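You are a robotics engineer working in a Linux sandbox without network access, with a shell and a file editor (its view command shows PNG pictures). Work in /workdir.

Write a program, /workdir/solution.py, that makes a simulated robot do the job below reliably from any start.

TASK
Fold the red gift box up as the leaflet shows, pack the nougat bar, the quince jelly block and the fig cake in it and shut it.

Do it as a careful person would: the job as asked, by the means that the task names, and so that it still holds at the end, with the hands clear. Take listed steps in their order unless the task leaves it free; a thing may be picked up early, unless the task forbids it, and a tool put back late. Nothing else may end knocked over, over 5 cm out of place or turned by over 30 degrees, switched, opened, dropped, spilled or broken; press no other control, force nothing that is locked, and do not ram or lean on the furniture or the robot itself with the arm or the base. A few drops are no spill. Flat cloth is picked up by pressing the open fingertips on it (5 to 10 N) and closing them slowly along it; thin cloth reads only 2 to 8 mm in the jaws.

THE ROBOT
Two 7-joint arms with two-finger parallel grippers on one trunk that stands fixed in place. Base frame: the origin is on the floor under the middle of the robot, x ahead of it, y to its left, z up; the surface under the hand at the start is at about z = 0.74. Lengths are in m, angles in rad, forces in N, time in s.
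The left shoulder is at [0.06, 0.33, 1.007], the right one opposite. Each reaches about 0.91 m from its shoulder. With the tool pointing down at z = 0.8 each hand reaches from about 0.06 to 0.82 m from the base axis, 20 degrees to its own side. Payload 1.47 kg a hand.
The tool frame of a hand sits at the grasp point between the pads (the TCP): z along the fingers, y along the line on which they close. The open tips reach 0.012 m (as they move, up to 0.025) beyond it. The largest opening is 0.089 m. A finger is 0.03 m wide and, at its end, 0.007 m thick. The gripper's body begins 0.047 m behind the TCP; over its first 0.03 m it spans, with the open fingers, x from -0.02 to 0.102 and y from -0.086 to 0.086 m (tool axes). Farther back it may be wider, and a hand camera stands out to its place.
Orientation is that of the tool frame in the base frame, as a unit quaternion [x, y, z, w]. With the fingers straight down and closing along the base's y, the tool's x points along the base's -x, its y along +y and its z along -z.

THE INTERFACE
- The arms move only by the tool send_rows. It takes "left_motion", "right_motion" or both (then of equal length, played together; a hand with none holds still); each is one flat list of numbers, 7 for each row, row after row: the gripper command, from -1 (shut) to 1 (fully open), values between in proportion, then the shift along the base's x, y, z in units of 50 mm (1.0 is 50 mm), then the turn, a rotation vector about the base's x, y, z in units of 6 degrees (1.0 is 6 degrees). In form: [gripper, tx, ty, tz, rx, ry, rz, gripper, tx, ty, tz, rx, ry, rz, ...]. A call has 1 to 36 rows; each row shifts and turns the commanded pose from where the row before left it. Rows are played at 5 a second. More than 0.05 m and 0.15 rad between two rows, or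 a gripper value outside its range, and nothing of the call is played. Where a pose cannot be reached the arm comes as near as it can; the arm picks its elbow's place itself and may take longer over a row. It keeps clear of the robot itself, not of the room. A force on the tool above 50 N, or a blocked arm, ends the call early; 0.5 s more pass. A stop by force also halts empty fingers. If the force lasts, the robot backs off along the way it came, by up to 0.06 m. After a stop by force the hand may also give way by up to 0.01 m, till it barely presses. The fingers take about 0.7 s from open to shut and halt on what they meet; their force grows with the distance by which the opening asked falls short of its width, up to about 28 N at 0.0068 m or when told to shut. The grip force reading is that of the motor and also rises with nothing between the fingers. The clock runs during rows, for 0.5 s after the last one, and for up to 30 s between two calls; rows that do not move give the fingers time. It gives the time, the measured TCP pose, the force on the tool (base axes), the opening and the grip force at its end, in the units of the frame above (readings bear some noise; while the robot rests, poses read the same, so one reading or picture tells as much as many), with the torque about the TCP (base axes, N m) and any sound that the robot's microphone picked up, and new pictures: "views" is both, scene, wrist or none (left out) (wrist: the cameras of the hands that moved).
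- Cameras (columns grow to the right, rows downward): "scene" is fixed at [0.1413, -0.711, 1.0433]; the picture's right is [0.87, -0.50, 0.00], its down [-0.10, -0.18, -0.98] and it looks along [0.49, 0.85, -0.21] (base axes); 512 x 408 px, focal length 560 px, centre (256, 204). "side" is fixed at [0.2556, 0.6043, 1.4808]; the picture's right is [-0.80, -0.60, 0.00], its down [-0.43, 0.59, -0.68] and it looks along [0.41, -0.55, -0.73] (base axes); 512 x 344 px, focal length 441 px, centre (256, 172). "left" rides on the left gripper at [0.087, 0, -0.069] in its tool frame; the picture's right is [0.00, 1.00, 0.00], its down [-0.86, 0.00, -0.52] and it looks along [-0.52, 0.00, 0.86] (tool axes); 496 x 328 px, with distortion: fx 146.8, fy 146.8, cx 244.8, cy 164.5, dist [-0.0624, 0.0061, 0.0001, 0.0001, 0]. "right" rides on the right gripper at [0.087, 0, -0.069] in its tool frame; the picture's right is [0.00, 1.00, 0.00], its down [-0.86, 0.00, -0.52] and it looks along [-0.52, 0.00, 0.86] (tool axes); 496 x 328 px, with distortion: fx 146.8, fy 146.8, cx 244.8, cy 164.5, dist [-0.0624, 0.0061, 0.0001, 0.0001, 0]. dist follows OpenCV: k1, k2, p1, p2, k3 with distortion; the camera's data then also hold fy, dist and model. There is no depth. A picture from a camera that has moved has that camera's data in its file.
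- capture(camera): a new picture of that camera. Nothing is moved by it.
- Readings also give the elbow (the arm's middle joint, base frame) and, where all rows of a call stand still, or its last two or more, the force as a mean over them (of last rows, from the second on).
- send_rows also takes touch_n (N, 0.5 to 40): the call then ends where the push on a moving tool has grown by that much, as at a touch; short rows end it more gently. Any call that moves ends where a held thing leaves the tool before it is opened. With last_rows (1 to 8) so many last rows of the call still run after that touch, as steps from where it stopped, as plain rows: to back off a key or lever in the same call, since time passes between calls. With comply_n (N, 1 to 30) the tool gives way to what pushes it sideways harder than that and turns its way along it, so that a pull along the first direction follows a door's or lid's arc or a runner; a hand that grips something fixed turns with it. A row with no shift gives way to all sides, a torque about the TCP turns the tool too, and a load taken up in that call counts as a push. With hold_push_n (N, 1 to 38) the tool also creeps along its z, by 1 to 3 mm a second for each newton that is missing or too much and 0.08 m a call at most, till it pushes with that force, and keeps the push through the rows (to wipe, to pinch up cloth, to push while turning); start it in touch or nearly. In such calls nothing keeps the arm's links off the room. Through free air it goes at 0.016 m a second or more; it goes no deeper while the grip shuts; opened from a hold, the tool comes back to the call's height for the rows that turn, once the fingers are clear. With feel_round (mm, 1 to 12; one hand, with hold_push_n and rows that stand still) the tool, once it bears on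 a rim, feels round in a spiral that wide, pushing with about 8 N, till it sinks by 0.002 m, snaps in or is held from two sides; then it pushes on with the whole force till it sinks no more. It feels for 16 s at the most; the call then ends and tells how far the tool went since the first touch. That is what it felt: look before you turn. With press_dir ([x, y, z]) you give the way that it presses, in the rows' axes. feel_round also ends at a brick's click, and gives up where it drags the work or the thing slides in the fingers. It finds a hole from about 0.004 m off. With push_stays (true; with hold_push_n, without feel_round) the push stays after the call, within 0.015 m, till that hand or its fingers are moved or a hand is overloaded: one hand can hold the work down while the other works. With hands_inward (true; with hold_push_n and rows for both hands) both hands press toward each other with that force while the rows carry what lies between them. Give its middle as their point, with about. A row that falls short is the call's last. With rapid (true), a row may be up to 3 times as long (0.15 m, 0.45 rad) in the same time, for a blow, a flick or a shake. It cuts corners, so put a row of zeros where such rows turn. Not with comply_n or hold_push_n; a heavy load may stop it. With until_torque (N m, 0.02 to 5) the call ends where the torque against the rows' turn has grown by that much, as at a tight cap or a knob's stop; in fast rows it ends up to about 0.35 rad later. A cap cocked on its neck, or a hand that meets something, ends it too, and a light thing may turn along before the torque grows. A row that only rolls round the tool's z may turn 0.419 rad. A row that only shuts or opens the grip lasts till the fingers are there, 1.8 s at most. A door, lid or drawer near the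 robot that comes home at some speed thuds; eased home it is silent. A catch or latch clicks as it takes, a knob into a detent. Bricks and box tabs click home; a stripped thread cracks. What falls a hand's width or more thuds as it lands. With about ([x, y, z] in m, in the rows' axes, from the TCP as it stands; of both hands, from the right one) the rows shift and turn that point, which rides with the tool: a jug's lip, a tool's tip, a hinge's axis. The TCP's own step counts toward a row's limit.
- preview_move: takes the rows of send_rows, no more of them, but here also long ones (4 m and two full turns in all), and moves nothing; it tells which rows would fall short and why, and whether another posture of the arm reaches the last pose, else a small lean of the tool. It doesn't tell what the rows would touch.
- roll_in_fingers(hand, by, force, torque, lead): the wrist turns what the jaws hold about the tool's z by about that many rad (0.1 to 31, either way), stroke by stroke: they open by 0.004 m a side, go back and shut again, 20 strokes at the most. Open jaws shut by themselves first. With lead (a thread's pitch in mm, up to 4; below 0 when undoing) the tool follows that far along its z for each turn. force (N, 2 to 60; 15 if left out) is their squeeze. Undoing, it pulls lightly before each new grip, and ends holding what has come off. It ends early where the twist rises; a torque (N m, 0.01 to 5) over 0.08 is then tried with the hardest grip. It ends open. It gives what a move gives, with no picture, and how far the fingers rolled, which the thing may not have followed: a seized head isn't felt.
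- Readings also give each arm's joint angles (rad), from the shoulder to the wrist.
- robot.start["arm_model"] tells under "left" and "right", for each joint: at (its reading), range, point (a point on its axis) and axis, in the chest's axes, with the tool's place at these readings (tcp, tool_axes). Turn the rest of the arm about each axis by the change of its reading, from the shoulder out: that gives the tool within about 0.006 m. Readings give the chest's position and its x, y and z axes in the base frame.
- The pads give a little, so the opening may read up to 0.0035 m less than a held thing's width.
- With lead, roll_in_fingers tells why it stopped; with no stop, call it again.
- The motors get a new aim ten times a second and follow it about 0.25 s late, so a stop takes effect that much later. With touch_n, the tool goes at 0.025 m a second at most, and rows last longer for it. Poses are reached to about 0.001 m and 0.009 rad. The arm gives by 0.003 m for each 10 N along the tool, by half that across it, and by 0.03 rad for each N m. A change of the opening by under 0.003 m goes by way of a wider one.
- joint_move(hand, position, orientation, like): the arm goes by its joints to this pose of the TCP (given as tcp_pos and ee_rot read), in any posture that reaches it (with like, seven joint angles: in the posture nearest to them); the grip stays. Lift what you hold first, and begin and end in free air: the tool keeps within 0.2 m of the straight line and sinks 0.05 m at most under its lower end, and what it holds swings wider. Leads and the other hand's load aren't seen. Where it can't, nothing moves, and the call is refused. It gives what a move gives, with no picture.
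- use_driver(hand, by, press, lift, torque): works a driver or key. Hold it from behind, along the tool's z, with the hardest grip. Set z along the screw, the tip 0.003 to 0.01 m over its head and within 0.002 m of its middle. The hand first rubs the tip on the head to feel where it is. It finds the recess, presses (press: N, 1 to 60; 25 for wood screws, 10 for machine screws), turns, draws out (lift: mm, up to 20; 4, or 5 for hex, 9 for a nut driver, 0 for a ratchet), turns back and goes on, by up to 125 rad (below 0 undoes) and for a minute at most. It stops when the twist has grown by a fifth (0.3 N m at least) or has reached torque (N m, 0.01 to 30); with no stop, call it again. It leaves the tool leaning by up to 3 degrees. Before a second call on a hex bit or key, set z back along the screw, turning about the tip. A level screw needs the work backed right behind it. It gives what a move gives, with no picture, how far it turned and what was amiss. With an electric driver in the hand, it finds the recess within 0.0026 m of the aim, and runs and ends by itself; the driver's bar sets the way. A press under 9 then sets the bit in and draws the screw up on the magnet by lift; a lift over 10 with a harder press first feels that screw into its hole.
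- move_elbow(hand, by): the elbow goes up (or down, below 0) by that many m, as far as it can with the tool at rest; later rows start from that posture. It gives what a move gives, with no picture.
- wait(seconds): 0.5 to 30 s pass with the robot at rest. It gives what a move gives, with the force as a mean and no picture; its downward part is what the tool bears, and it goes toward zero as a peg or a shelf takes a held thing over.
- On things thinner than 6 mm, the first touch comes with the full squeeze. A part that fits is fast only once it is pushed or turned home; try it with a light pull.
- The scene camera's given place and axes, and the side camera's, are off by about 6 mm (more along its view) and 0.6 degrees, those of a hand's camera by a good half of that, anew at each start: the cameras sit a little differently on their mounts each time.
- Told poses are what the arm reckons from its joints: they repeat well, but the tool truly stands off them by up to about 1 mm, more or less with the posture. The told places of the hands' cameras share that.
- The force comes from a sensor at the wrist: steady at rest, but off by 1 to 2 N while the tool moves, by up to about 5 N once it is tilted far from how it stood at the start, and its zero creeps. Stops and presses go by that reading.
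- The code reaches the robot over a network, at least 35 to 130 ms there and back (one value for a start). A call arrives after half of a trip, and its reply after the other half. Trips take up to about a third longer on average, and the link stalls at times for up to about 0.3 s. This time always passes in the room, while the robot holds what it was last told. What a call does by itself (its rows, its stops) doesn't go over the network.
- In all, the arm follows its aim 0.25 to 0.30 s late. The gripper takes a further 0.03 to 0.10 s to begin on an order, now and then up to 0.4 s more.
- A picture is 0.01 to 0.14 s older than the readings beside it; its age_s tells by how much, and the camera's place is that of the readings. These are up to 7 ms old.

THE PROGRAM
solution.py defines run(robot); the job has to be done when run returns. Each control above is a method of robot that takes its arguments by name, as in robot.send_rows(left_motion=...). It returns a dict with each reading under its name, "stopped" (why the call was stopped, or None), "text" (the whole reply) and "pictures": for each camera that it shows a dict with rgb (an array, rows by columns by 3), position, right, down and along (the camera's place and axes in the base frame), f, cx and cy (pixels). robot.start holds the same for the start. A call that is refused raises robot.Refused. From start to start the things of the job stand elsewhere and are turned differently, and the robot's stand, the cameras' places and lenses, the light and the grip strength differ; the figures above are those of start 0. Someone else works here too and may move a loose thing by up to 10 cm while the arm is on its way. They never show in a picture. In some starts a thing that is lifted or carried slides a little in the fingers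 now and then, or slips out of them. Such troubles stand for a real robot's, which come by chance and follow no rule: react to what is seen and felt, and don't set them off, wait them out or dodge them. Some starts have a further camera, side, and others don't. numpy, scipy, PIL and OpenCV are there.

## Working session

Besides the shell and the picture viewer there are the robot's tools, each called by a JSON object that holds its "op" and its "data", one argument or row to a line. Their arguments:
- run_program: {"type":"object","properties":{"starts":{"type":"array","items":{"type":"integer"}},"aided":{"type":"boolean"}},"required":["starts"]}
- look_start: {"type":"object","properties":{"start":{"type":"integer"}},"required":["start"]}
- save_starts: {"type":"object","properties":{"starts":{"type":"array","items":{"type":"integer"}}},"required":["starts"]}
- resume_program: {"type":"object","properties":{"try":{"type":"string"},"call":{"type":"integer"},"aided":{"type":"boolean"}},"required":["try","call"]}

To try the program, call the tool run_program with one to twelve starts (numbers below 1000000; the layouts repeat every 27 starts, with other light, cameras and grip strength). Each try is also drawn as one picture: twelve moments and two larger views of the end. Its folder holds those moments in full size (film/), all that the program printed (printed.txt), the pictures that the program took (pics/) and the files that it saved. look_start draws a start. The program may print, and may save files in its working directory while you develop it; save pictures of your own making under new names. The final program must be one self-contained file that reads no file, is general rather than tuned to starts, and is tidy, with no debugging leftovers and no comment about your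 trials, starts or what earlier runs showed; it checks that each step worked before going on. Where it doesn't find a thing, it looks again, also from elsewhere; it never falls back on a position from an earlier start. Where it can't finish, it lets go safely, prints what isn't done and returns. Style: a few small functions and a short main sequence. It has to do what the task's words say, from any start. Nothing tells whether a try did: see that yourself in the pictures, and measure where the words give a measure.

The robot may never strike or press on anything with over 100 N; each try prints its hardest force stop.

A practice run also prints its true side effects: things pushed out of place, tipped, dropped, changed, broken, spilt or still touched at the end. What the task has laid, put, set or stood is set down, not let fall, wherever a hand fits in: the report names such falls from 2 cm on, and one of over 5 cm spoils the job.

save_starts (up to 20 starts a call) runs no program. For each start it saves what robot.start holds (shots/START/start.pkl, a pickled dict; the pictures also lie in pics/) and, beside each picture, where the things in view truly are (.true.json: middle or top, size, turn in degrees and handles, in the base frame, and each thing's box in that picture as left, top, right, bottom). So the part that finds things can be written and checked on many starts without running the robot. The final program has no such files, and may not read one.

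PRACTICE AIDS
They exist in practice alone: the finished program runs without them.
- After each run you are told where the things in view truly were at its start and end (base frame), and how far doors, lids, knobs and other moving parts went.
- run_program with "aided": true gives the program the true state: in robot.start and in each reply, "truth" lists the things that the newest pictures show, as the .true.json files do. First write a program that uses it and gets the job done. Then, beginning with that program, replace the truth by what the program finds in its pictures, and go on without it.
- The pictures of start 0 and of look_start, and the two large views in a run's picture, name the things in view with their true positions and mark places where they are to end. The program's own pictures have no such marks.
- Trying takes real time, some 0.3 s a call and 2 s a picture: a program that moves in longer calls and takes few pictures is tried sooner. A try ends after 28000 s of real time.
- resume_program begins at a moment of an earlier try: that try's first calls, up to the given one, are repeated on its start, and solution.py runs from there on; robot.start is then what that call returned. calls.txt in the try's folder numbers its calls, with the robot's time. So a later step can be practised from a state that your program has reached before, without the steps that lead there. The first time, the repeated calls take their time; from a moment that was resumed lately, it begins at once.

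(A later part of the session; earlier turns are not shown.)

```bash
cd /workdir; cat src/see.py; cat src/top.py
```

```text
import cv2
from core import *

NAMES = {1: 'right', -1: 'left'}


def mirrored(half):
    return half + [(-x, y) for x, y in half[::-1]]


def panels():
    """Each panel of the blank: the panel it hangs on, a point of its crease, its outward direction and its outline."""
    found = {'base': (None, (0, 0), (0, 0), mirrored([(83.25, -46.5), (83.25, 46.5)])),
             'front wall': ('base', (0, -46.5), (0, -1), mirrored([(80, -46.5), (80, -108.7), (10, -108.7), (7, -101.6), (1, -98.7)])),
             'back wall': ('base', (0, 46.5), (0, 1), mirrored([(80, 46.5), (80, 109.4)])),
             'lid': ('back wall', (0, 109.4), (0, 1), mirrored([(72, 109.4), (72, 199)])),
             'tuck': ('lid', (0, 199), (0, 1), mirrored([(67.5, 199), (67.5, 237), (65, 246), (58.5, 252.5), (49.5, 255)]))}
    ear = np.array([(80, 49.5), (119, 49.5), (122, 53), (122, 91), (97, 106), (80, 106.5)])
    flaps = {'front ear': ('front wall', ear * [1, -1]), 'back ear': ('back wall', ear),
             'wing': ('lid', [(72, 112), (80, 113), (97, 120), (110, 130), (126, 149), (126, 171.5), (72, 192.5)]),
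             'outer wall': ('base', [(83.25, -47), (146.3, -47), (146.3, 47), (83.25, 47)]),
             'wall top': ('outer wall', [(146.3, -43.5), (153.1, -43.5), (153.1, 43.5), (146.3, 43.5)]),
             'inner wall': ('wall top', [(153.1, -43.3), (213, -40.5), (213, 40.5), (153.1, 43.3)])}
    for side, name in NAMES.items():
        for flap, (parent, outline) in flaps.items():
            outline = np.multiply(outline, [side, 1])
            found[f'{name} {flap}'] = (parent if parent in found else f'{name} {parent}', (outline[0, 0], 0), (side, 0), outline)
    return found


def rim(outline, step=4):
    corners = np.array(outline, float)
    sides = [np.linspace(a, b, int(np.hypot(*(b - a)) // step) + 1, endpoint=False) for a, b in zip(corners, np.roll(corners, -1, 0))]
    return np.pad(np.vstack(sides), [(0, 0), (0, 1)])


PANELS = panels()
CREASES = list(PANELS)[1:]
RIMS = [rim(panel[3]) for panel in PANELS.values()]


def placed(state):
    """Turn and shift of every panel's middle plane; a state is x, y, yaw and the angle of every crease."""
    turn = np.eye(3)
    turn[:2, :2] = spin(state[2])
    found = {'base': (turn, np.array([*state[:2], TABLE + CARD / 2]))}
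    for name, a in zip(CREASES, np.radians(state[3:])):
        parent, point, (x, y), _ = PANELS[name]
        k = np.array([[0, 0, -x], [0, 0, -y], [x, y, 0]])
        fold, point = np.eye(3) + np.sin(a) * k + (1 - np.cos(a)) * k @ k, np.array([*point, 0])
        turn, shift = found[parent]
        found[name] = turn @ fold, shift + turn @ (point - fold @ point)
    return list(found.values())


def block(x, y, z):
    return [(a, b, c) for a in x for b in y for c in z]


HOUSING = np.array(block((76, 113), (-15, 15), (-62, -100)))


def gripper_parts(gap):
    """Rough convex hulls of a gripper, in its tool frame."""
    parts = [block((-16, 16), (s * gap / 2, s * (gap / 2 + 9)), [tip_reach(gap)]) + block((-16, 16), (s * gap / 2, s * (gap / 2 + 14)), [-18])
             for s in (1, -1)]
    parts += [block((-16, 16), (0, s * (gap / 2 + 17)), [-20]) + block((-16, 16), (0, s * (gap / 3 + 60)), (-45, -70)) for s in (1, -1)]
    parts += [block((-24, 24), (-55, 55), [-47]) + block((-47, 40), (-50, 50), (-100, -330))]
    share = np.linspace(0, 1, 7)[:, None, None, None]
    return [(share * part + (1 - share) * part[:, None]).reshape(-1, 3) for part in map(np.array, parts)]


class View:
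    """A picture of a hand's camera, with the pixels marked that the grippers hide."""

    def __init__(self, name, picture, grippers, mount, wood):
        self.name, self.lens, self.mount, self.wood = name, picture, mount, wood
        self.place = np.array(picture['position']) * 1000
        self.axes = np.array([picture[k] for k in ('right', 'down', 'along')])
        self.rgb = picture['rgb'].astype('f4')
        self.chroma = self.rgb @ np.float32([1, -2, 1])
        self.red = cv2.blur(self.chroma, (2, 2)) / (cv2.blur(self.rgb.sum(2), (2, 2)) + 30)
        hidden = np.zeros(self.red.shape, 'u1')
        for hand, (pose, gap) in grippers.items():
            for part in gripper_parts(gap) + [HOUSING] * (hand != name):
                part = pose[:3] + attitude(pose).apply(part)
                part = part[(part - self.place) @ self.axes[2] > 0.25 * np.linalg.norm(part - self.place, axis=1)]
                if len(part):
                    cv2.fillConvexPoly(hidden, cv2.convexHull(self.pixels(part).astype('i4')), 1)
        self.clear = 1 - cv2.dilate(hidden, np.ones((11, 11), 'u1'))

    def pixels(self, points):
        q = (points - self.place) @ self.axes.T - self.mount[:3]
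        q = q + np.cross(np.radians(self.mount[3:]), q)
        q = q[..., :2] / np.maximum(q[..., 2:], np.linalg.norm(q, axis=-1, keepdims=True) / 5)
        r2, (k1, k2, *_) = (q * q).sum(-1, keepdims=True), self.lens['dist']
        return q * (1 + k1 * r2 + k2 * r2 * r2) * [self.lens['f'], self.lens['fy']] + [self.lens['cx'], self.lens['cy']]

    def faces(self, planes):
        """Pixels of the rims of all panels, each on the face that the camera sees."""
        return self.pixels(np.vstack([points @ turn.T + shift + turn[:, 2] * np.sign((self.place - shift) @ turn[:, 2]) * CARD / 2
                                      for points, (turn, shift) in zip(RIMS, planes)]))

    def cover(self, planes):
        rims = np.split(self.faces(planes), np.cumsum([len(points) for points in RIMS])[:-1])
        mask = np.zeros(self.red.shape, 'u1')
        for points in rims:
            cv2.fillPoly(mask, [np.round(points * 8).astype('i4')], 1, shift=3)
        return mask, rims

    def edges(self, planes, reach):
        """For the rim points on the box's outline: their numbers, their normals, and where red ends in the picture."""
        mask, rims = self.cover(planes)
        along = np.vstack([(np.roll(p, -1, 0) - np.roll(p, 1, 0)) * np.sign(cv2.contourArea(p.astype('f4'), True)) for p in rims])
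        along /= np.linalg.norm(along, axis=1, keepdims=True) + 1e-9
        points, out = np.vstack(rims), along[:, ::-1] * [1, -1]

        def across(image, offsets, aside=0):
            return sample(image, (points + aside * along)[:, None] + out[:, None] * np.array(offsets)[:, None])

        t = np.arange(-reach - 1, reach + 1.1, 0.5)
        fall = sum(across(self.chroma, t - 1, k) - across(self.chroma, t + 1, k) for k in (-1, 0, 1))
        fits = (across(self.red, t - 2) > 0.17) & (across(self.red, t + 2) < 0.15) & (across(self.clear, t) > 0)
        score = (fall * fits * np.exp(-t * t / reach ** 2))[:, 1:-1] * ((fall[:, 1:-1] >= fall[:, :-2]) & (fall[:, 1:-1] > fall[:, 2:]))
        due = (across(mask, [2, 3.5, 5]).max(1) == 0) & (across(mask, [-1.5, -3]).min(1) > 0) & (across(self.clear, [-3, 3]).min(1) > 0)
        index = np.flatnonzero(due & (score.max(1) > 0))
        best = score[index].argmax(1) + 1
        a, b, c = (fall[index, best + k] for k in (-1, 0, 1))
        return index, out[index], points[index] + out[index] * (t[best] + 0.25 * (a - c) / (a - 2 * b + c))[:, None], due.sum()


def sample(image, pixels):
    pixels = pixels.astype('f4')
    return cv2.remap(image, pixels[..., 0], pixels[..., 1], cv2.INTER_LINEAR)


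def fit(views, state, spread, mounts=None):
    """Lays the box's outline on the red edges. Given mounts, also learns how each camera sits on its hand.
    Returns the state and the share of the outline that was found."""
    cameras = list(mounts or {})
    prior = np.concatenate([state, [0], *[np.zeros(6) for _ in cameras]])
    spread = np.concatenate([spread, [0.3], *[[3, 3, 3, 0.4, 0.4, 0.4] for _ in cameras]])
    n, p = len(state), prior.copy()

    def misses(p, matches):
        planes = placed(p[:n])
        for k, name in enumerate(cameras):
            mounts[name][:] = p[n + 1 + 6 * k:][:6]
        return np.concatenate([((view.faces(planes)[index] - seen) * out).sum(1) + p[n] for view, (index, out, seen, _) in zip(views, matches)])

    for reach in 12, 10, 7, 5, 3, 3, 2:
        matches = [view.edges(placed(p[:n]), reach) for view in views]
        miss = misses(p, matches)
        slope = np.array([(misses(p + step, matches) - miss) * 100 for step in np.diag(spread / 100)]).T
        step = np.zeros(len(p))
        for _ in range(5):
            weight = 1 / (1 + ((miss + slope @ step) * 4 / reach) ** 2) ** 2 / max(reach / 3, 1) ** 2
            step = -np.linalg.solve(slope.T * weight @ slope + np.eye(len(p)), slope.T * weight @ miss + (p - prior) / spread)
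        p += step * spread
    return p[:n], np.sum(np.abs(misses(p, matches)) < 1) / max(sum(match[3] for match in matches), 30)


def search(views, state, far, swing):
    """The place, within far and swing of the state's, where most of the box falls on red."""
    inside = [points[::6] * 0.85 + points.mean(0) * 0.15 for points in RIMS]
    cloud = np.vstack([points @ turn.T + shift for points, (turn, shift) in zip(inside, placed(np.r_[0, 0, 0, state[3:]]))])
    maps = [cv2.blur(np.where(view.clear, (view.red > 0.17) - 0.6, 0).astype('f4'), (5, 5)) for view in views]
    state = state.copy()
    for far, swing, step in (far, swing, 18), (18, 9, 4):
        shifts = np.mgrid[-far:far + 1:step, -far:far + 1:step, 0:1].reshape(3, -1).T + [*state[:2], 0]
        yaws = state[2] + np.arange(-swing, swing + 1, step / 2)
        scores = [sum(sample(image, view.pixels(shifts[:, None] + np.c_[cloud[:, :2] @ spin(yaw).T, cloud[:, 2]])).sum(1)
                      for view, image in zip(views, maps)) for yaw in yaws]
        k, m = np.unravel_index(np.argmax(scores), np.shape(scores))
        state[:3] = *shifts[m, :2], yaws[k]
    return state
from see import *

SWEET_HIGH = 16.0
SWEETS = {'nougat bar': (105, 30), 'quince jelly block': (56, 38), 'fig cake': (56, 40)}


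class Top:
    """The views merged into one picture from above, of the plane at height z; colours are relative to the table's."""

    def __init__(self, views, middle, half, step, z=SWEET_HIGH / 2):
        self.step, self.corner = step, np.subtract(middle, half)
        self.xy = np.dstack(np.mgrid[0:2 * half[0]:step, 0:2 * half[1]:step]) + self.corner
        layers = []
        for view in views:
            pixels = view.pixels(np.dstack([self.xy, np.full(self.xy.shape[:2], TABLE + z)]))
            layers.append(np.ma.array(np.log(sample(view.rgb, pixels) + 8) - view.wood, mask=np.dstack([sample(view.clear, pixels) == 0] * 3)))
        merged = np.ma.median(np.ma.stack(layers), 0)
        self.log, self.seen = merged.filled(-2).astype('f4'), ~np.ma.getmaskarray(merged)[..., 0]
        self.warm, self.yellow = np.moveaxis(-np.diff(self.log), 2, 0)

    def paint(self, shapes, margin=0):
        mask = np.ones(self.xy.shape[:2], 'u1')
        for shape in shapes:
            cv2.fillPoly(mask, [np.round((shape - self.corner)[:, ::-1] / self.step).astype('i4')], 0)
        return cv2.distanceTransform(mask, cv2.DIST_L2, 5) * self.step <= margin

    def mean(self, image, yaw, size, at=(0, 0)):
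        """The image's mean over a rectangle that is turned by yaw, for every place."""
        n = int((np.hypot(*size) / 2 + np.hypot(*at)) / self.step) + 1
        inside = np.abs(np.dstack(np.mgrid[-n:n + 1, -n:n + 1]) * self.step @ spin(yaw) - at) - np.divide(size, 2)
        kernel = np.clip(0.5 - inside / self.step, 0, 1).prod(2)
        return cv2.filter2D(image.astype('f4'), -1, kernel / kernel.sum(), borderType=cv2.BORDER_REPLICATE)

    def find(self, name, within=True, yaws=range(0, 180, 10)):
        """Where a sweet stands out from all four sides: x, y and the bearing of its length, or None."""
        warm, yellow = self.warm, self.yellow
        mark, likely = {'nougat bar': (self.log[..., 2], (np.abs(warm) < 0.2) & (yellow < -0.05)),
                        'quince jelly block': (np.clip(yellow, 0, 0.6), yellow > 0.25),
                        'fig cake': (np.clip(-warm, 0, 0.4), warm < -0.18)}[name]
        (long, wide), best = SWEETS[name], (0.07, None)
        for yaw in yaws:
            sides = [self.mean(mark, yaw, (6, wide), (s * (long / 2 + 4), 0)) for s in (1, -1)]
            sides += [self.mean(mark, yaw, (long, 6), (0, s * (wide / 2 + 4))) for s in (1, -1)]
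            score = (self.mean(mark, yaw, (long, wide)) - 0.7 * np.max(sides, 0) - 0.3 * np.mean(sides, 0))
            score *= (self.mean(likely & self.seen, yaw, (long, wide)) > 0.5) & within
            if score.max() > best[0]:
                best = score.max(), np.r_[self.xy.reshape(-1, 2)[score.argmax()], yaw]
        self.score = best[0]
        return best[1]


def rectangle(place, size):
    return np.array([(1, 1), (1, -1), (-1, -1), (-1, 1)]) * np.divide(size, 2) @ spin(place[2]).T + place[:2]


def footprint(place):
    return [np.array(panel[3]) @ spin(place[2]).T + place[:2] for panel in PANELS.values()]


def shoulder(side):
    return np.array([60, -330 * side])


def work_place(place):
    """The lid points away from the robot, and the end of the tuck flap is just within one hand's reach."""
    return np.array([480, np.copysign(np.clip(abs(place[1]), 25, 100), place[1]), place[2] + wrap(-90 - place[2])])


class Table:
    """What lies on the table round the flat blank, and where there is room."""

    def __init__(self, views, blank):
        top = Top(views, blank[:2], (320, 320), 4)
        ring = top.paint(footprint(blank), 50) & ~top.paint(footprint(blank), 10)
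        for name in NAMES.values():
            own = [view for view in views if view.name == name]
            seen = Top(own, blank[:2], (320, 320), 4)
            own[0].wood += np.median(seen.log[ring & seen.seen], 0)
        self.top = top = Top(views, (610, 0), (290, 540), 2)
        self.blank = top.paint(footprint(blank), 8)
        woody = (np.abs(top.warm - 0.07) < 0.18) & (np.abs(top.yellow) < 0.14) | self.blank
        self.sweets = {name: top.find(name, top.mean(woody, 0, (120, 120)) > 0.45) for name in SWEETS}
        light = top.log[..., 1] - cv2.medianBlur(np.clip(top.log[..., 1] * 50 + 150, 0, 255).astype('u1'), 25) / 50 + 3
        bare = (np.abs(cv2.blur(top.warm, (3, 3))) < 0.09) & (np.abs(cv2.blur(top.yellow, (3, 3))) < 0.13) & (light > -0.3)
        bare |= self.blank | top.paint(self.shapes(), 12)
        parts = cv2.connectedComponents(cv2.morphologyEx(bare.astype('u1'), cv2.MORPH_OPEN, np.ones((9, 9), 'u1')))[1]
        self.bare = parts == np.median(parts[self.blank])

    def shapes(self, but=None):
        return [rectangle(place, SWEETS[name]) for name, place in self.sweets.items() if name != but and place is not None]

    def lane(self, start, goal):
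        """What the blank sweeps on its way to the goal, and where fingers come down beside it there."""
        turned = np.r_[goal[:2], start[2]]
        way = [*np.linspace(start, turned, 12), *np.linspace(turned, goal, 40)]
        shapes = [shape for place in way for shape in footprint(place) + [rectangle(place, (290, 130))]]
        shapes += [rectangle((*(goal[:2] + spin(goal[2]) @ at), goal[2]), size)
                   for at, size in (((0, -15), (520, 50)), ((0, 70), (110, 420)))]
        return self.top.paint(shapes, 14)

    def room(self, name, lane, side):
        """The nearest spot for a sweet that is off the lane and within easy reach."""
        top, place, size = self.top, self.sweets[name], np.array(SWEETS[name])
        taken = lane | ~self.bare | top.paint(self.shapes(name), 22) | (top.xy[..., 0] < 430)
        near = np.linalg.norm(top.xy - place[:2], axis=2) + 3 * np.maximum(np.linalg.norm(top.xy - shoulder(side), axis=2) - 620, 0)
        near[np.linalg.norm(top.xy - shoulder(side), axis=2) > 690] = np.inf
        spots = []
        for yaw in 0, 45, 90, 135:
            cost = near + 1e5 * top.mean(taken, yaw, size + 8) + 600 * top.mean(taken, yaw, size + 40)
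            spots.append((cost.min(), *top.xy.reshape(-1, 2)[cost.argmin()], yaw))
        self.cost = min(spots)[0]
        return np.array(min(spots)[1:])
```

```bash
cd /workdir; cat dev/aid.py; cat dev/vtest.py; cat dev/ptest.py; cat tools/last.sh; cat tools/pics.py; cat solution.py
```

```text
# development helpers: truth in place of vision, logging
import sys; sys.path.insert(0,'/workdir/src')
import builtins, core, pickle, os
from core import *
_log=open('log.txt','w')
def print(*a):
    builtins.print(*[np.round(x,1).tolist() if isinstance(x,np.ndarray) else (round(float(x),1) if isinstance(x,(float,np.floating)) else x) for x in a],file=_log,flush=True)
SHORT={'front wall':'front','back wall':'back','lid':'lid','tuck flap':'tuck'}
for S in('left','right'):
    for k,v in {'front ear':'fe','back ear':'be','lid wing':'wing','outer wall':'out','wall top':'top','inner wall':'in'}.items(): SHORT[f'{S} {k}']=S[0]+v
class Dev(Rig):
    def __init__(s,robot):
        super().__init__(robot); s.T={}; s.n=0; s.note(robot.start)
    def note(s,r):
        for t in r.get('truth') or []:
            n=t['name'].replace('red gift box ',''); s.T[SHORT.get(n,n)]=t; s.fresh=getattr(s,'fresh',set())|{SHORT.get(n,n)}
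    def send(s,motions,**o):
        ok=super().send(motions,**o); s.n+=1; s.note(s.reply)
        st=s.reply['stopped']
        if st and 'as much as was asked' not in st: print('  STOP',s.n,st[:100],F(s.left),F(s.right))
        extra=[l for l in s.reply['text'].split('\n') if any(w in l for w in('short','sound','click','thud','heard','crack','reach'))]
        if s.reply.get('heard'): print('  HEARD',s.n,s.reply['heard'])
        if extra: print('  NOTE',s.n,[l[:200] for l in extra])
        return ok
    def picture(s,c):
        r=s.robot.capture(camera=c); s.n+=1; s.note(r); return r['pictures'][c]
    def truth(s,*cams,tag=''):
        s.fresh=set()
        for c in cams or ('scene',): s.picture(c)
        t=s.T['red gift box']; yaw=t['yaw']
        for n in('lout','rout','front','back'):
            if n in s.fresh and False: pass
        s.box=Frame(t['centre'][0]*1000,t['centre'][1]*1000,yaw)
        cur={n:round(v['now'],getattr(s,'digits',None)) for n,v in sorted(s.T.items()) if 'now' in v}; cur['box']=(*[round(c*1000) for c in t['centre']],round(yaw),round(t['tilt']))
        old=getattr(s,'shown',{}); s.shown=cur
        print(f"   [{s.n}] {tag}",' '.join(f"{n}={v}" for n,v in cur.items() if v!=old.get(n,0)))
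        return s.box
    def ang(s,n): return s.T[n]['now']
    def see(s,hand,tag,*cams):
        s.truth(*(cams or (hand.name,)),tag=f"{tag} F{np.round(F(hand),1).tolist()} g{hand.read('finger_gap')*1000:.1f}"+(f" j{np.round(hand.read('joint angles'),1).tolist()}" if getattr(s,'joints',0) else ''))
def F(h): return h.read('wrist_force')
import sys,glob,time,pickle; sys.path.insert(0,'/workdir/src')
from see import *
def load(d):
    out,T=pickle.load(open(d+'/survey.pkl','rb')); mounts={'left':np.zeros(6),'right':np.zeros(6)}
    W={'left':np.zeros(3),'right':np.zeros(3)}; V=[View(n,p,g,mounts[n],W[n]) for n,p,g in out]
    return V,mounts,T
def draw(v,state,sc=1.5):
    im=cv2.resize(v.rgb[...,::-1].astype('u1'),None,fx=sc,fy=sc,interpolation=cv2.INTER_CUBIC)
    m=cv2.resize(v.clear,None,fx=sc,fy=sc,interpolation=0); im[m==0]=im[m==0]//2+np.uint8([100,0,0])
    pl=placed(state)
    for p in v.faces(pl): cv2.circle(im,tuple(np.round((p+.5)*sc-.5).astype(int).tolist()),0,(255,255,0),-1)
    for p in v.edges(pl,3)[2]: cv2.circle(im,tuple(np.round((p+.5)*sc-.5).astype(int).tolist()),1,(0,255,0),-1)
    return im
def tile(ims,c,name='a'):
    ims=list(ims)+[ims[0]*0]*(-len(ims)%c); cv2.imwrite(f'/workdir/view/{name}.png',np.vstack([np.hstack(ims[i:i+c]) for i in range(0,len(ims),c)]))
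if __name__=='__main__':
  for d in sorted(glob.glob('/workdir/runs/046*')):
    V,mounts,T=load(d); t0=time.time()
    s=search(V[:2]+V[-2:],np.r_[540,20,0,np.zeros(16)],220,180); t1=time.time()
    s2,q=fit(V,s,np.r_[10,10,5,np.full(16,.01)],mounts); t=T['red gift box']
    print(d[-7:],s[:3],s2[:3].round(1),np.round(np.array(t['centre'][:2])*1000,1),t['yaw'],round(q,2),mounts['left'].round(1),mounts['right'].round(1),round(t1-t0,1),round(time.time()-t1,1))
    for v in V[::3]: print('    ',(fit([v],s2,np.r_[10,10,5,np.full(16,.01)])[0]-s2)[:3].round(2),end='')
    print()
  tile([draw(v,s2,1.4) for v in V[2:6]],2)
from vtest import *
from top import *
import json
def truth(s):
    T={}
    for f in glob.glob(f'/workdir/shots/{s}/pics/*.true.json'):
        d=json.load(open(f))
        for t in (d if isinstance(d,list) else d['things']): T[t['name']]=t
    return {n:np.r_[np.array(t['centre'][:2])*1000,t['yaw']] for n,t in T.items() if n in SWEETS or n=='red gift box'}
def start_views(s):
    d=pickle.load(open(f'/workdir/shots/{s}/start.pkl','rb')); g={h:(np.r_[np.array(d[h+'_tcp_pos'])*1000,0,0,180],89) for h in('left','right')}
    return [View(n,{'dist':[0,0],'fy':p['f'],**{k:v for k,v in p.items() if v is not None}},g,np.zeros(6),np.zeros(3)) for n,p in d['pictures'].items() if n in g]
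ims=[]
for s in map(int,sys.argv[1:]):
    T=truth(s); ds=glob.glob(f'/workdir/runs/*_start{s}/survey.pkl'); b=T['red gift box']
    if ds:
        V,m,_=load(sorted(ds)[-1][:-11]); fit(V,np.r_[b,np.zeros(16)],np.r_[10,10,5,np.full(16,.01)],m)
    else: V=start_views(s)
    t0=time.time(); t=Table(V,b); o=[]
    for n in SWEETS:
        p=t.sweets[n]; o.append('none' if p is None else f"{np.hypot(*(p-T[n])[:2]):.0f}/{wrap(p[2]-T[n][2],180):.0f}"); t.sweets[n]=T[n]
    goal=work_place(b); lane=t.lane(b,goal); im=np.clip(np.exp(t.top.log)*[180,145,100],0,255).astype('u1')[...,::-1].copy()
    im[~t.bare]//=2; im[lane&~t.blank,0]=200
    px=lambda P:np.round((P-t.top.corner)[:,::-1]/2).astype('i4')
    for f in footprint(goal): cv2.polylines(im,[px(f)],1,(255,255,255))
    for n in SWEETS:
        p=t.sweets[n]; side=-np.sign(p[1])
        if (lane&t.top.paint([rectangle(p,SWEETS[n])])).any():
            q=t.sweets[n]=t.room(n,lane,side); cv2.polylines(im,[px(rectangle(q,SWEETS[n]))],1,(0,255,0),2); cv2.line(im,*px(np.array([p[:2],q[:2]])).tolist(),(0,255,0)); o.append(f'{n[:3]} {t.cost:.0f}')
    print(s,'S' if ds else '',*o)
    im=cv2.resize(im[::-1,::-1],None,fx=.72,fy=.72,interpolation=cv2.INTER_AREA); cv2.putText(im,str(s),(3,14),0,0.5,(0,255,255),1); ims.append(im)
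tile(ims,4)
d=$(ls -d runs/*/ | sort | tail -1); echo $d; grep -v 'changed by as much' $d/log.txt | cut -c1-${1:-260}
import sys,glob,cv2,numpy as np
# usage: pics.py run scale cols name...
run=sorted(glob.glob('runs/*/'))[-1] if sys.argv[1]=='last' else glob.glob(f'runs/{sys.argv[1]}*/')[0]
sc=float(sys.argv[2]); cols=int(sys.argv[3]); fs=[]
for n in sys.argv[4:]:
    fs+=sorted(glob.glob(run+n+'*.png') if '/' in n else glob.glob(run+'pics/'+n+'*.png'))
ims=[]
for f in fs:
    im=cv2.imread(f); im=cv2.resize(im,None,fx=sc,fy=sc,interpolation=cv2.INTER_CUBIC if sc>1 else cv2.INTER_AREA)
    cv2.putText(im,f.split('/')[-1][:-4],(3,14),0,0.5,(0,255,0),1); ims.append(im)
W=max(i.shape[1] for i in ims);H=max(i.shape[0] for i in ims)
M=np.zeros((H*((len(ims)+cols-1)//cols),W*cols,3),'u1')
for k,i in enumerate(ims): M[k//cols*H:k//cols*H+i.shape[0],k%cols*W:k%cols*W+i.shape[1]]=i
cv2.imwrite('view/a.png',M); print(M.shape,len(ims))
import sys; sys.path.insert(0,'/workdir/dev')
from aid import *
def run(robot):
    r=Dev(robot); out=[]
    room=Frame(0,0,-90)
    for h in r.hands: h.jump(room.of(h).pose([200,480,240]),POSTURE); print(h.pose,h.read('joint angles'),r.reply['t'])
    for q,turn in ([150,520,215],0),([190,560,195],90),([170,580,195],180),([130,560,185],270):
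        r.both([[room.of(h).pose(q,(0,0),turn) for h in r.hands]],rest=1)
        for h in r.hands:
            p=r.picture(h.name); out.append((h.name,p,{k.name:(k.measured(),k.read('finger_gap')*1000) for k in r.hands}))
        print(turn,*[h.read('joint angles') for h in r.hands])
    pickle.dump((out,r.T),open('survey.pkl','wb'))
```

```bash
cd /workdir/dev; time python -W ignore ptest.py $(seq 0 26)
```

```text
0  4/3 3/42 4/-6 nou 40 qui 189
1 S 8/1 0/0 4/-9 nou 162 qui 61
2 S 6/0 1/1 1/-7 nou 158
3  1/-4 5/-2 2/15
4 S 2/-3 3/3 6/-24 nou 205
5  365/-61 5/-13 5/29 qui 37 fig 100
6  428/87 2/-12 2/3 nou 115
7  401/-36 2/12 3/-15 qui 69
8 S 4/-2 1/0 4/-6 nou 208 qui 27
9 S 5/-6 1/5 4/-7 nou 177
10 S 4/-2 2/3 2/3 nou 75
11  140/29 15/-29 5/33
12  493/-75 8/21 9/-12 nou 239
13  634/-82 8/-20 3/6
14  9/-3 12/26 9/20 nou 525
15  314/-11 6/-20 6/-5
16  256/-24 9/43 6/15
17  494/-15 9/34 3/-2 nou 116 fig 46
18  7/-5 7/1 5/2 qui 287
19  523/46 3/-9 3/-6
20  5/1 8/-10 12/13
21  334/38 5/15 3/6
22  240/55 4/7 6/9 nou 63 qui 368
23  429/64 6/8 6/3 fig 95
24  105/59 6/-11 4/-4
25  666/-55 8/-6 2/-10 qui 103
26  299/-23 4/8 7/19 nou 100 qui 310
real	1m18.108s
user	1m22.066s
sys	0m0.529s
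```

```bash
cd /workdir; ls runs | tail -22 | tr '\n' ' '; ls runs/041*/ ; for n in 034 041 044 045; do echo "== $n"; cat runs/${n}*/*.py 2>/dev/null | head -60; done
```

```text
030_start9 031_start9 032_start9 033_start9 034_start9 035_start9 036_start9 037_start9 038_start9 039_start9 040_start9 041_start9 042_start9 043_start9 044_start9 045_start9 046_start1 046_start10 046_start2 046_start4 046_start8 046_start9 calls.txt
film
film.png
log.txt
pics
printed.txt
solution.py
== 034
import sys; sys.path.insert(0,'/workdir/dev')
from aid import *
from steps import *
def run(robot):
    r=Dev(robot); w=r.left; h=w.other
    w.pose[5]=450; w.sync(); h.pose[5]=186; h.sync()
    box=r.truth('left','scene')
    for tag in fold_front(Edge(w,box,FRONT,35)): r.see(w,tag,'scene')
    box=r.truth('left','scene')
    rise(h,130); print(hold(h,box,(122,0),(47,0)),F(h)); box=r.truth('left','scene')
    for tag in fold_back(Edge(w,box,BACK,10)): r.see(w,tag,'scene','side')
    r.truth('scene','side','left')
== 041
import sys; sys.path.insert(0,'/workdir/dev')
from aid import *
from steps import *
def ears(r,w,box):
    w.go(box.of(w).pose([200,-30,200],(20,0),90))
    for face in(-1,1):
        for tag in tuck_in(w,box,(80,face*46.5),face,35): r.see(w,tag,w.name,'scene')
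        box=r.truth(w.name,'scene')
    rise(w,150)
    return box
def side(r,w,box):
    b=Blade(w,box,OUT,-15)
    print(pry(b,215,66,52)); box=r.truth(w.name,'scene'); b=Blade(w,box,OUT,-15)
    for tag in raise_wall(b): r.see(w,tag)
    box=r.truth(w.name,'scene')
    for tag in roll_wall(w,box): r.see(w,tag,w.name,'scene')
    return r.truth(w.name,'scene','side')
def grab(r,h,box):
    h.go(box.of(h).pose([140,-60,200],(10,0),(h.side*(box.yaw+270-h.pose[5]))),box.of(h).pose([140,-60,200],(10,0),270))
    print(clamp(h,box),F(h),h.read('finger_gap')*1000,h.where(box.of(h))); return r.truth('scene','side')
def drop(r,h,box):
    unclamp(h); h.go(box.of(h).pose([170,-60,200],(10,0),270)); return r.truth('scene','side')
def run(robot):
    r=Dev(robot); L=r.left; R=r.right
    L.pose[5]=450; L.sync(); R.pose[5]=186; R.sync()
    box=r.truth('scene','side')
    L.go(box.of(L).pose([170,40,260],(10,0),270)); rise(R,150)
    box=grab(r,R,box); box=ears(r,L,box); box=drop(r,R,box)
    box=grab(r,L,box); box=ears(r,R,box); box=side(r,R,box); box=drop(r,L,box)
    box=grab(r,R,box); box=side(r,L,box); box=drop(r,R,box)
    r.truth('left','right')
== 044
import sys; sys.path.insert(0,'/workdir/dev')
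from aid import *
from steps import *
def wing(r,w,box):
    b,l=r.ang('back'),r.ang('lid'); y=46.5+62.9*cd(b)-50*sd(b+l-90)
    w.go(box.of(w).pose([200,-30,220],(20,0),90))
    for tag in tuck_in(w,box,(72,y-4),1,125,15): r.see(w,tag,w.name,'scene')
    return r.truth(w.name,'scene')
def run(robot):
    r=Dev(robot); L=r.left; R=r.right
    L.pose[5]=186; L.sync(); R.pose[5]=-84; R.sync()
    box=r.truth('scene','side','left','right')
    print(steady(L,box),F(L)); box=r.truth('scene','side')
    R.go(box.of(R).pose([200,20,200],(30,0),250)); r.joints=1
    for tag in fold_tuck(R,box,r.ang('back'),r.ang('lid'),r.ang('tuck')): r.see(R,tag,'scene','side')
    box=r.truth('scene','side','right')
    R.go(box.of(R).pose([200,-10,200],(50,0),150))
    box=wing(r,R,box)
    rise(L,150); L.go(box.of(L).pose([200,-60,200],(10,0),0))
    R.go(box.of(R).pose([200,-60,200],(10,0),0)); print(steady(R,box),F(R),R.read('joint angles')); box=r.truth('scene','side')
    box=wing(r,L,box)
== 045
import sys; sys.path.insert(0,'/workdir/dev')
from aid import *
from steps import *
def wing(r,w,box):
    w.go(box.of(w).pose([200,-30,220],(20,0),90))
    for tag in fold_wing(w,box,r.ang('lid')): r.see(w,tag,w.name,'side')
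    return r.truth(w.name,'scene','side')
def run(robot):
    r=Dev(robot); L=r.left; R=r.right; r.joints=1
    L.pose[5]=186; L.sync(); R.pose[5]=0; R.sync(); print(R.pose)
    box=r.truth('scene','side','left','right')
    R.go(box.of(R).pose([200,-10,200],(50,0),150))
    box=wing(r,R,box)
    rise(L,150); L.go(box.of(L).pose([200,-60,200],(10,0),0))
    R.go(box.of(R).pose([200,-60,200],(10,0),0)); print(steady(R,box),F(R),R.read('joint angles')); box=r.truth('scene','side')
    box=wing(r,L,box)
    L.go(box.of(L).pose([170,20,260],(10,0),270)); box=r.truth('scene','side','left')
    for tag in shut(L,box,r.ang('back'),r.ang('lid'),r.ang('tuck')): r.see(L,tag,'left','side')
    rise(L,170); r.truth('scene','side','left'); rise(R,170); robot.wait(seconds=20); r.truth('scene','side','left','right')
```

```bash
cd /workdir; cat dev/arm.py | head -50; sed -n 1,60p dev/model.py
```

```text
import pickle,sys,numpy as np
sys.path.insert(0,'/workdir/src')
from core import *
from scipy.optimize import least_squares
S=pickle.load(open('/workdir/shots/9/start.pkl','rb')); CH=np.array(S['chest position'])
def fk(h,q):
    m=S['arm_model'][h]; R=np.eye(3); t=np.zeros(3); pts=[]
    for a0,a,p,ax in zip(m['at'],q,m['point'],m['axis']):
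        p=np.array(p); pts.append(R@p+t+CH); r=Rot.from_rotvec(np.array(ax)*(a-a0)).as_matrix()
        t=R@(p-r@p)+t; R=R@r
    return (R@m['tcp']+t+CH)*1000,R@np.array(m['tool_axes']).T,np.array(pts)*1000
def ik(h,pose,j3,q0=None):
    Rw=attitude(pose).as_matrix()
    def f(v):
        q=np.r_[v[:2],j3,v[2:]]; p,R,_=fk(h,q); return np.r_[(p-pose[:3])/100,Rot.from_matrix(Rw.T@R).as_rotvec()]
    q0=np.array(POSTURE if q0 is None else q0,float)
    s=least_squares(f,np.delete(q0,2)); return np.r_[s.x[:2],j3,s.x[2:]],np.abs(s.fun).max()
def family(h,pose,js=np.arange(-1.5,1.6,.5),q0=None):
    q0=np.array(POSTURE if q0 is None else q0,float)
    for j3 in js:
        best=None
        for g in (q0,q0+[-j3,0,0,0,0,0,0],np.r_[0.4-j3*1.2,0.6,0,2.2,-j3*.5,.8,q0[6]]):
            q,e=ik(h,pose,j3,g)
            if best is None or e<best[1]-1e-6: best=q,e
        q,e=best; print(np.round(q,2).tolist(),'err %.3f'%e,'elbow',np.round(fk(h,q)[2][3]).tolist())
import numpy as np, cv2
from scipy.spatial.transform import Rotation as Rot
from scipy.spatial import ConvexHull, cKDTree
def sd(a): return np.sin(np.radians(a))
def cd(a): return np.cos(np.radians(a))
def sym(h): return h+[(-x,y) for x,y in h[::-1]]
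def mir(p,sx,sy=1): return [(sx*x,sy*y) for x,y in p]
EAR=[(80,49.5),(119,49.5),(122,53),(122,91),(97,106),(80,106.5)]
WING=[(72,112),(80,113),(97,120),(110,130),(126,149),(126,171.5),(72,192.5)]
# name: parent, hinge point, outward direction, outline
PANELS={'base':(None,None,None,sym([(83.25,-46.5),(83.25,46.5)])),
 'front':('base',(0,-46.5),(0,-1),sym([(80,-46.5),(80,-108.7)])),
 'back':('base',(0,46.5),(0,1),sym([(80,46.5),(80,109.4)])),
 'lid':('back',(0,109.4),(0,1),sym([(72,109.4),(72,199)])),
 'tuck':('lid',(0,199),(0,1),sym([(67.5,199),(67.5,237),(65,246),(58.5,252.5),(49.5,255)]))}
for s,n in ((1,'r'),(-1,'l')):
    PANELS[n+'fe']=('front',(80*s,0),(s,0),mir(EAR,s,-1))
    PANELS[n+'be']=('back',(80*s,0),(s,0),mir(EAR,s))
    PANELS[n+'wing']=('lid',(72*s,0),(s,0),mir(WING,s))
    PANELS[n+'out']=('base',(83.25*s,0),(s,0),mir([(83.25,-47),(146.3,-47),(146.3,47),(83.25,47)],s))
    PANELS[n+'top']=(n+'out',(146.3*s,0),(s,0),mir([(146.3,-43.5),(153.1,-43.5),(153.1,43.5),(146.3,43.5)],s))
    PANELS[n+'in']=(n+'top',(153.1*s,0),(s,0),mir([(153.1,-43.3),(213,-40.5),(213,40.5),(153.1,43.3)],s))
def fk(ang):
    T={}
    for n,(par,h,d,_) in PANELS.items():
        if par is None: T[n]=(np.eye(3),np.zeros(3)); continue
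        R=Rot.from_rotvec(np.array([d[1],-d[0],0.])*np.radians(ang.get(n,0))).as_matrix(); c=np.array([*h,1.5])
        Rp,tp=T[par]; T[n]=(Rp@R,Rp@(c-R@c)+tp)
    return T
def bx(x,y,z): return [(a,b,c) for a in x for b in y for c in z]
def pieces(gap=0):
    g=gap/2; a=np.arccos((g-8.2)/55); dz=55*np.sin(a)-54.4; out=[]
    for s in (1,-1):
        f=lambda P:[(x,s*(g+y),z+dz) for x,y,z in P]
        out.append(('pad',f(bx((-15,15),(0,6.5),(-18,24.5)))))
        out.append(('fback',f(bx((-11,11),(0,12),(-18,4)))))
        out.append(('froot',f([(x,y,z) for x in (-16,16) for y,z in [(0,-18),(16,-16),(34,-33),(33,-43),(5,-30)]])))
        m=(g+27+35)/2+22
        out.append(('knuckle',[(x,s*y,z) for x in (-8,8) for y,z in [(g+27,-30+dz),(g+36,-36+dz),(m+6,-55+dz/2),(m,-85),(35,-91)]]))
    out.append(('body',bx((-20,20),(-53,53),(-47,))+bx((-24,24),(-53,53),(-110,))+bx((-38,38),(-48,48),(-145,))))
    out.append(('bbox',bx((-47,-22),(-15,15),(-120,-82))))
    out.append(('cam',bx((78,112),(-14,14),(-98,-64))))
    out.append(('strut',bx((22,30),(-5,5),(-130,-120))+bx((85,90),(-5,5),(-95,-85))))
    out.append(('wrist',[(42*cd(t),42*sd(t),z) for t in range(0,360,30) for z in (-145,-290)]))
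    return [(n,np.array(p,float)) for n,p in out]
_c={}
def samples(gap):
    if gap not in _c:
        P=[];N=[]
        for n,p in pieces(gap):
            for t in ConvexHull(p).simplices:
                a,b,c=p[t]; k=int(max(np.linalg.norm(a-b),np.linalg.norm(a-c),np.linalg.norm(b-c))/(2 if n in('pad','fback') else 4))+1
                q=[a+(b-a)*i/k+(c-a)*j/k for i in range(k+1) for j in range(k+1-i)]; P+=q; N+=[n]*len(q)
        P,i=np.unique(np.round(P,0),axis=0,return_index=True); _c[gap]=(P,np.array(N)[i])
    return _c[gap]
def lean(az,tilt,cam):
    z=-np.array([sd(tilt)*cd(az),sd(tilt)*sd(az),cd(tilt)])
    R0=Rot.from_matrix([[cd(cam),sd(cam),0],[sd(cam),-cd(cam),0],[0,0,-1]])
    return Rot.from_rotvec(np.radians(tilt)*np.array([-sd(az),cd(az),0]))*R0
def hand(tip,R,gap=0,at=(0,0,24.5)): return (np.array(tip,float)-R.apply(at),R,gap)
```

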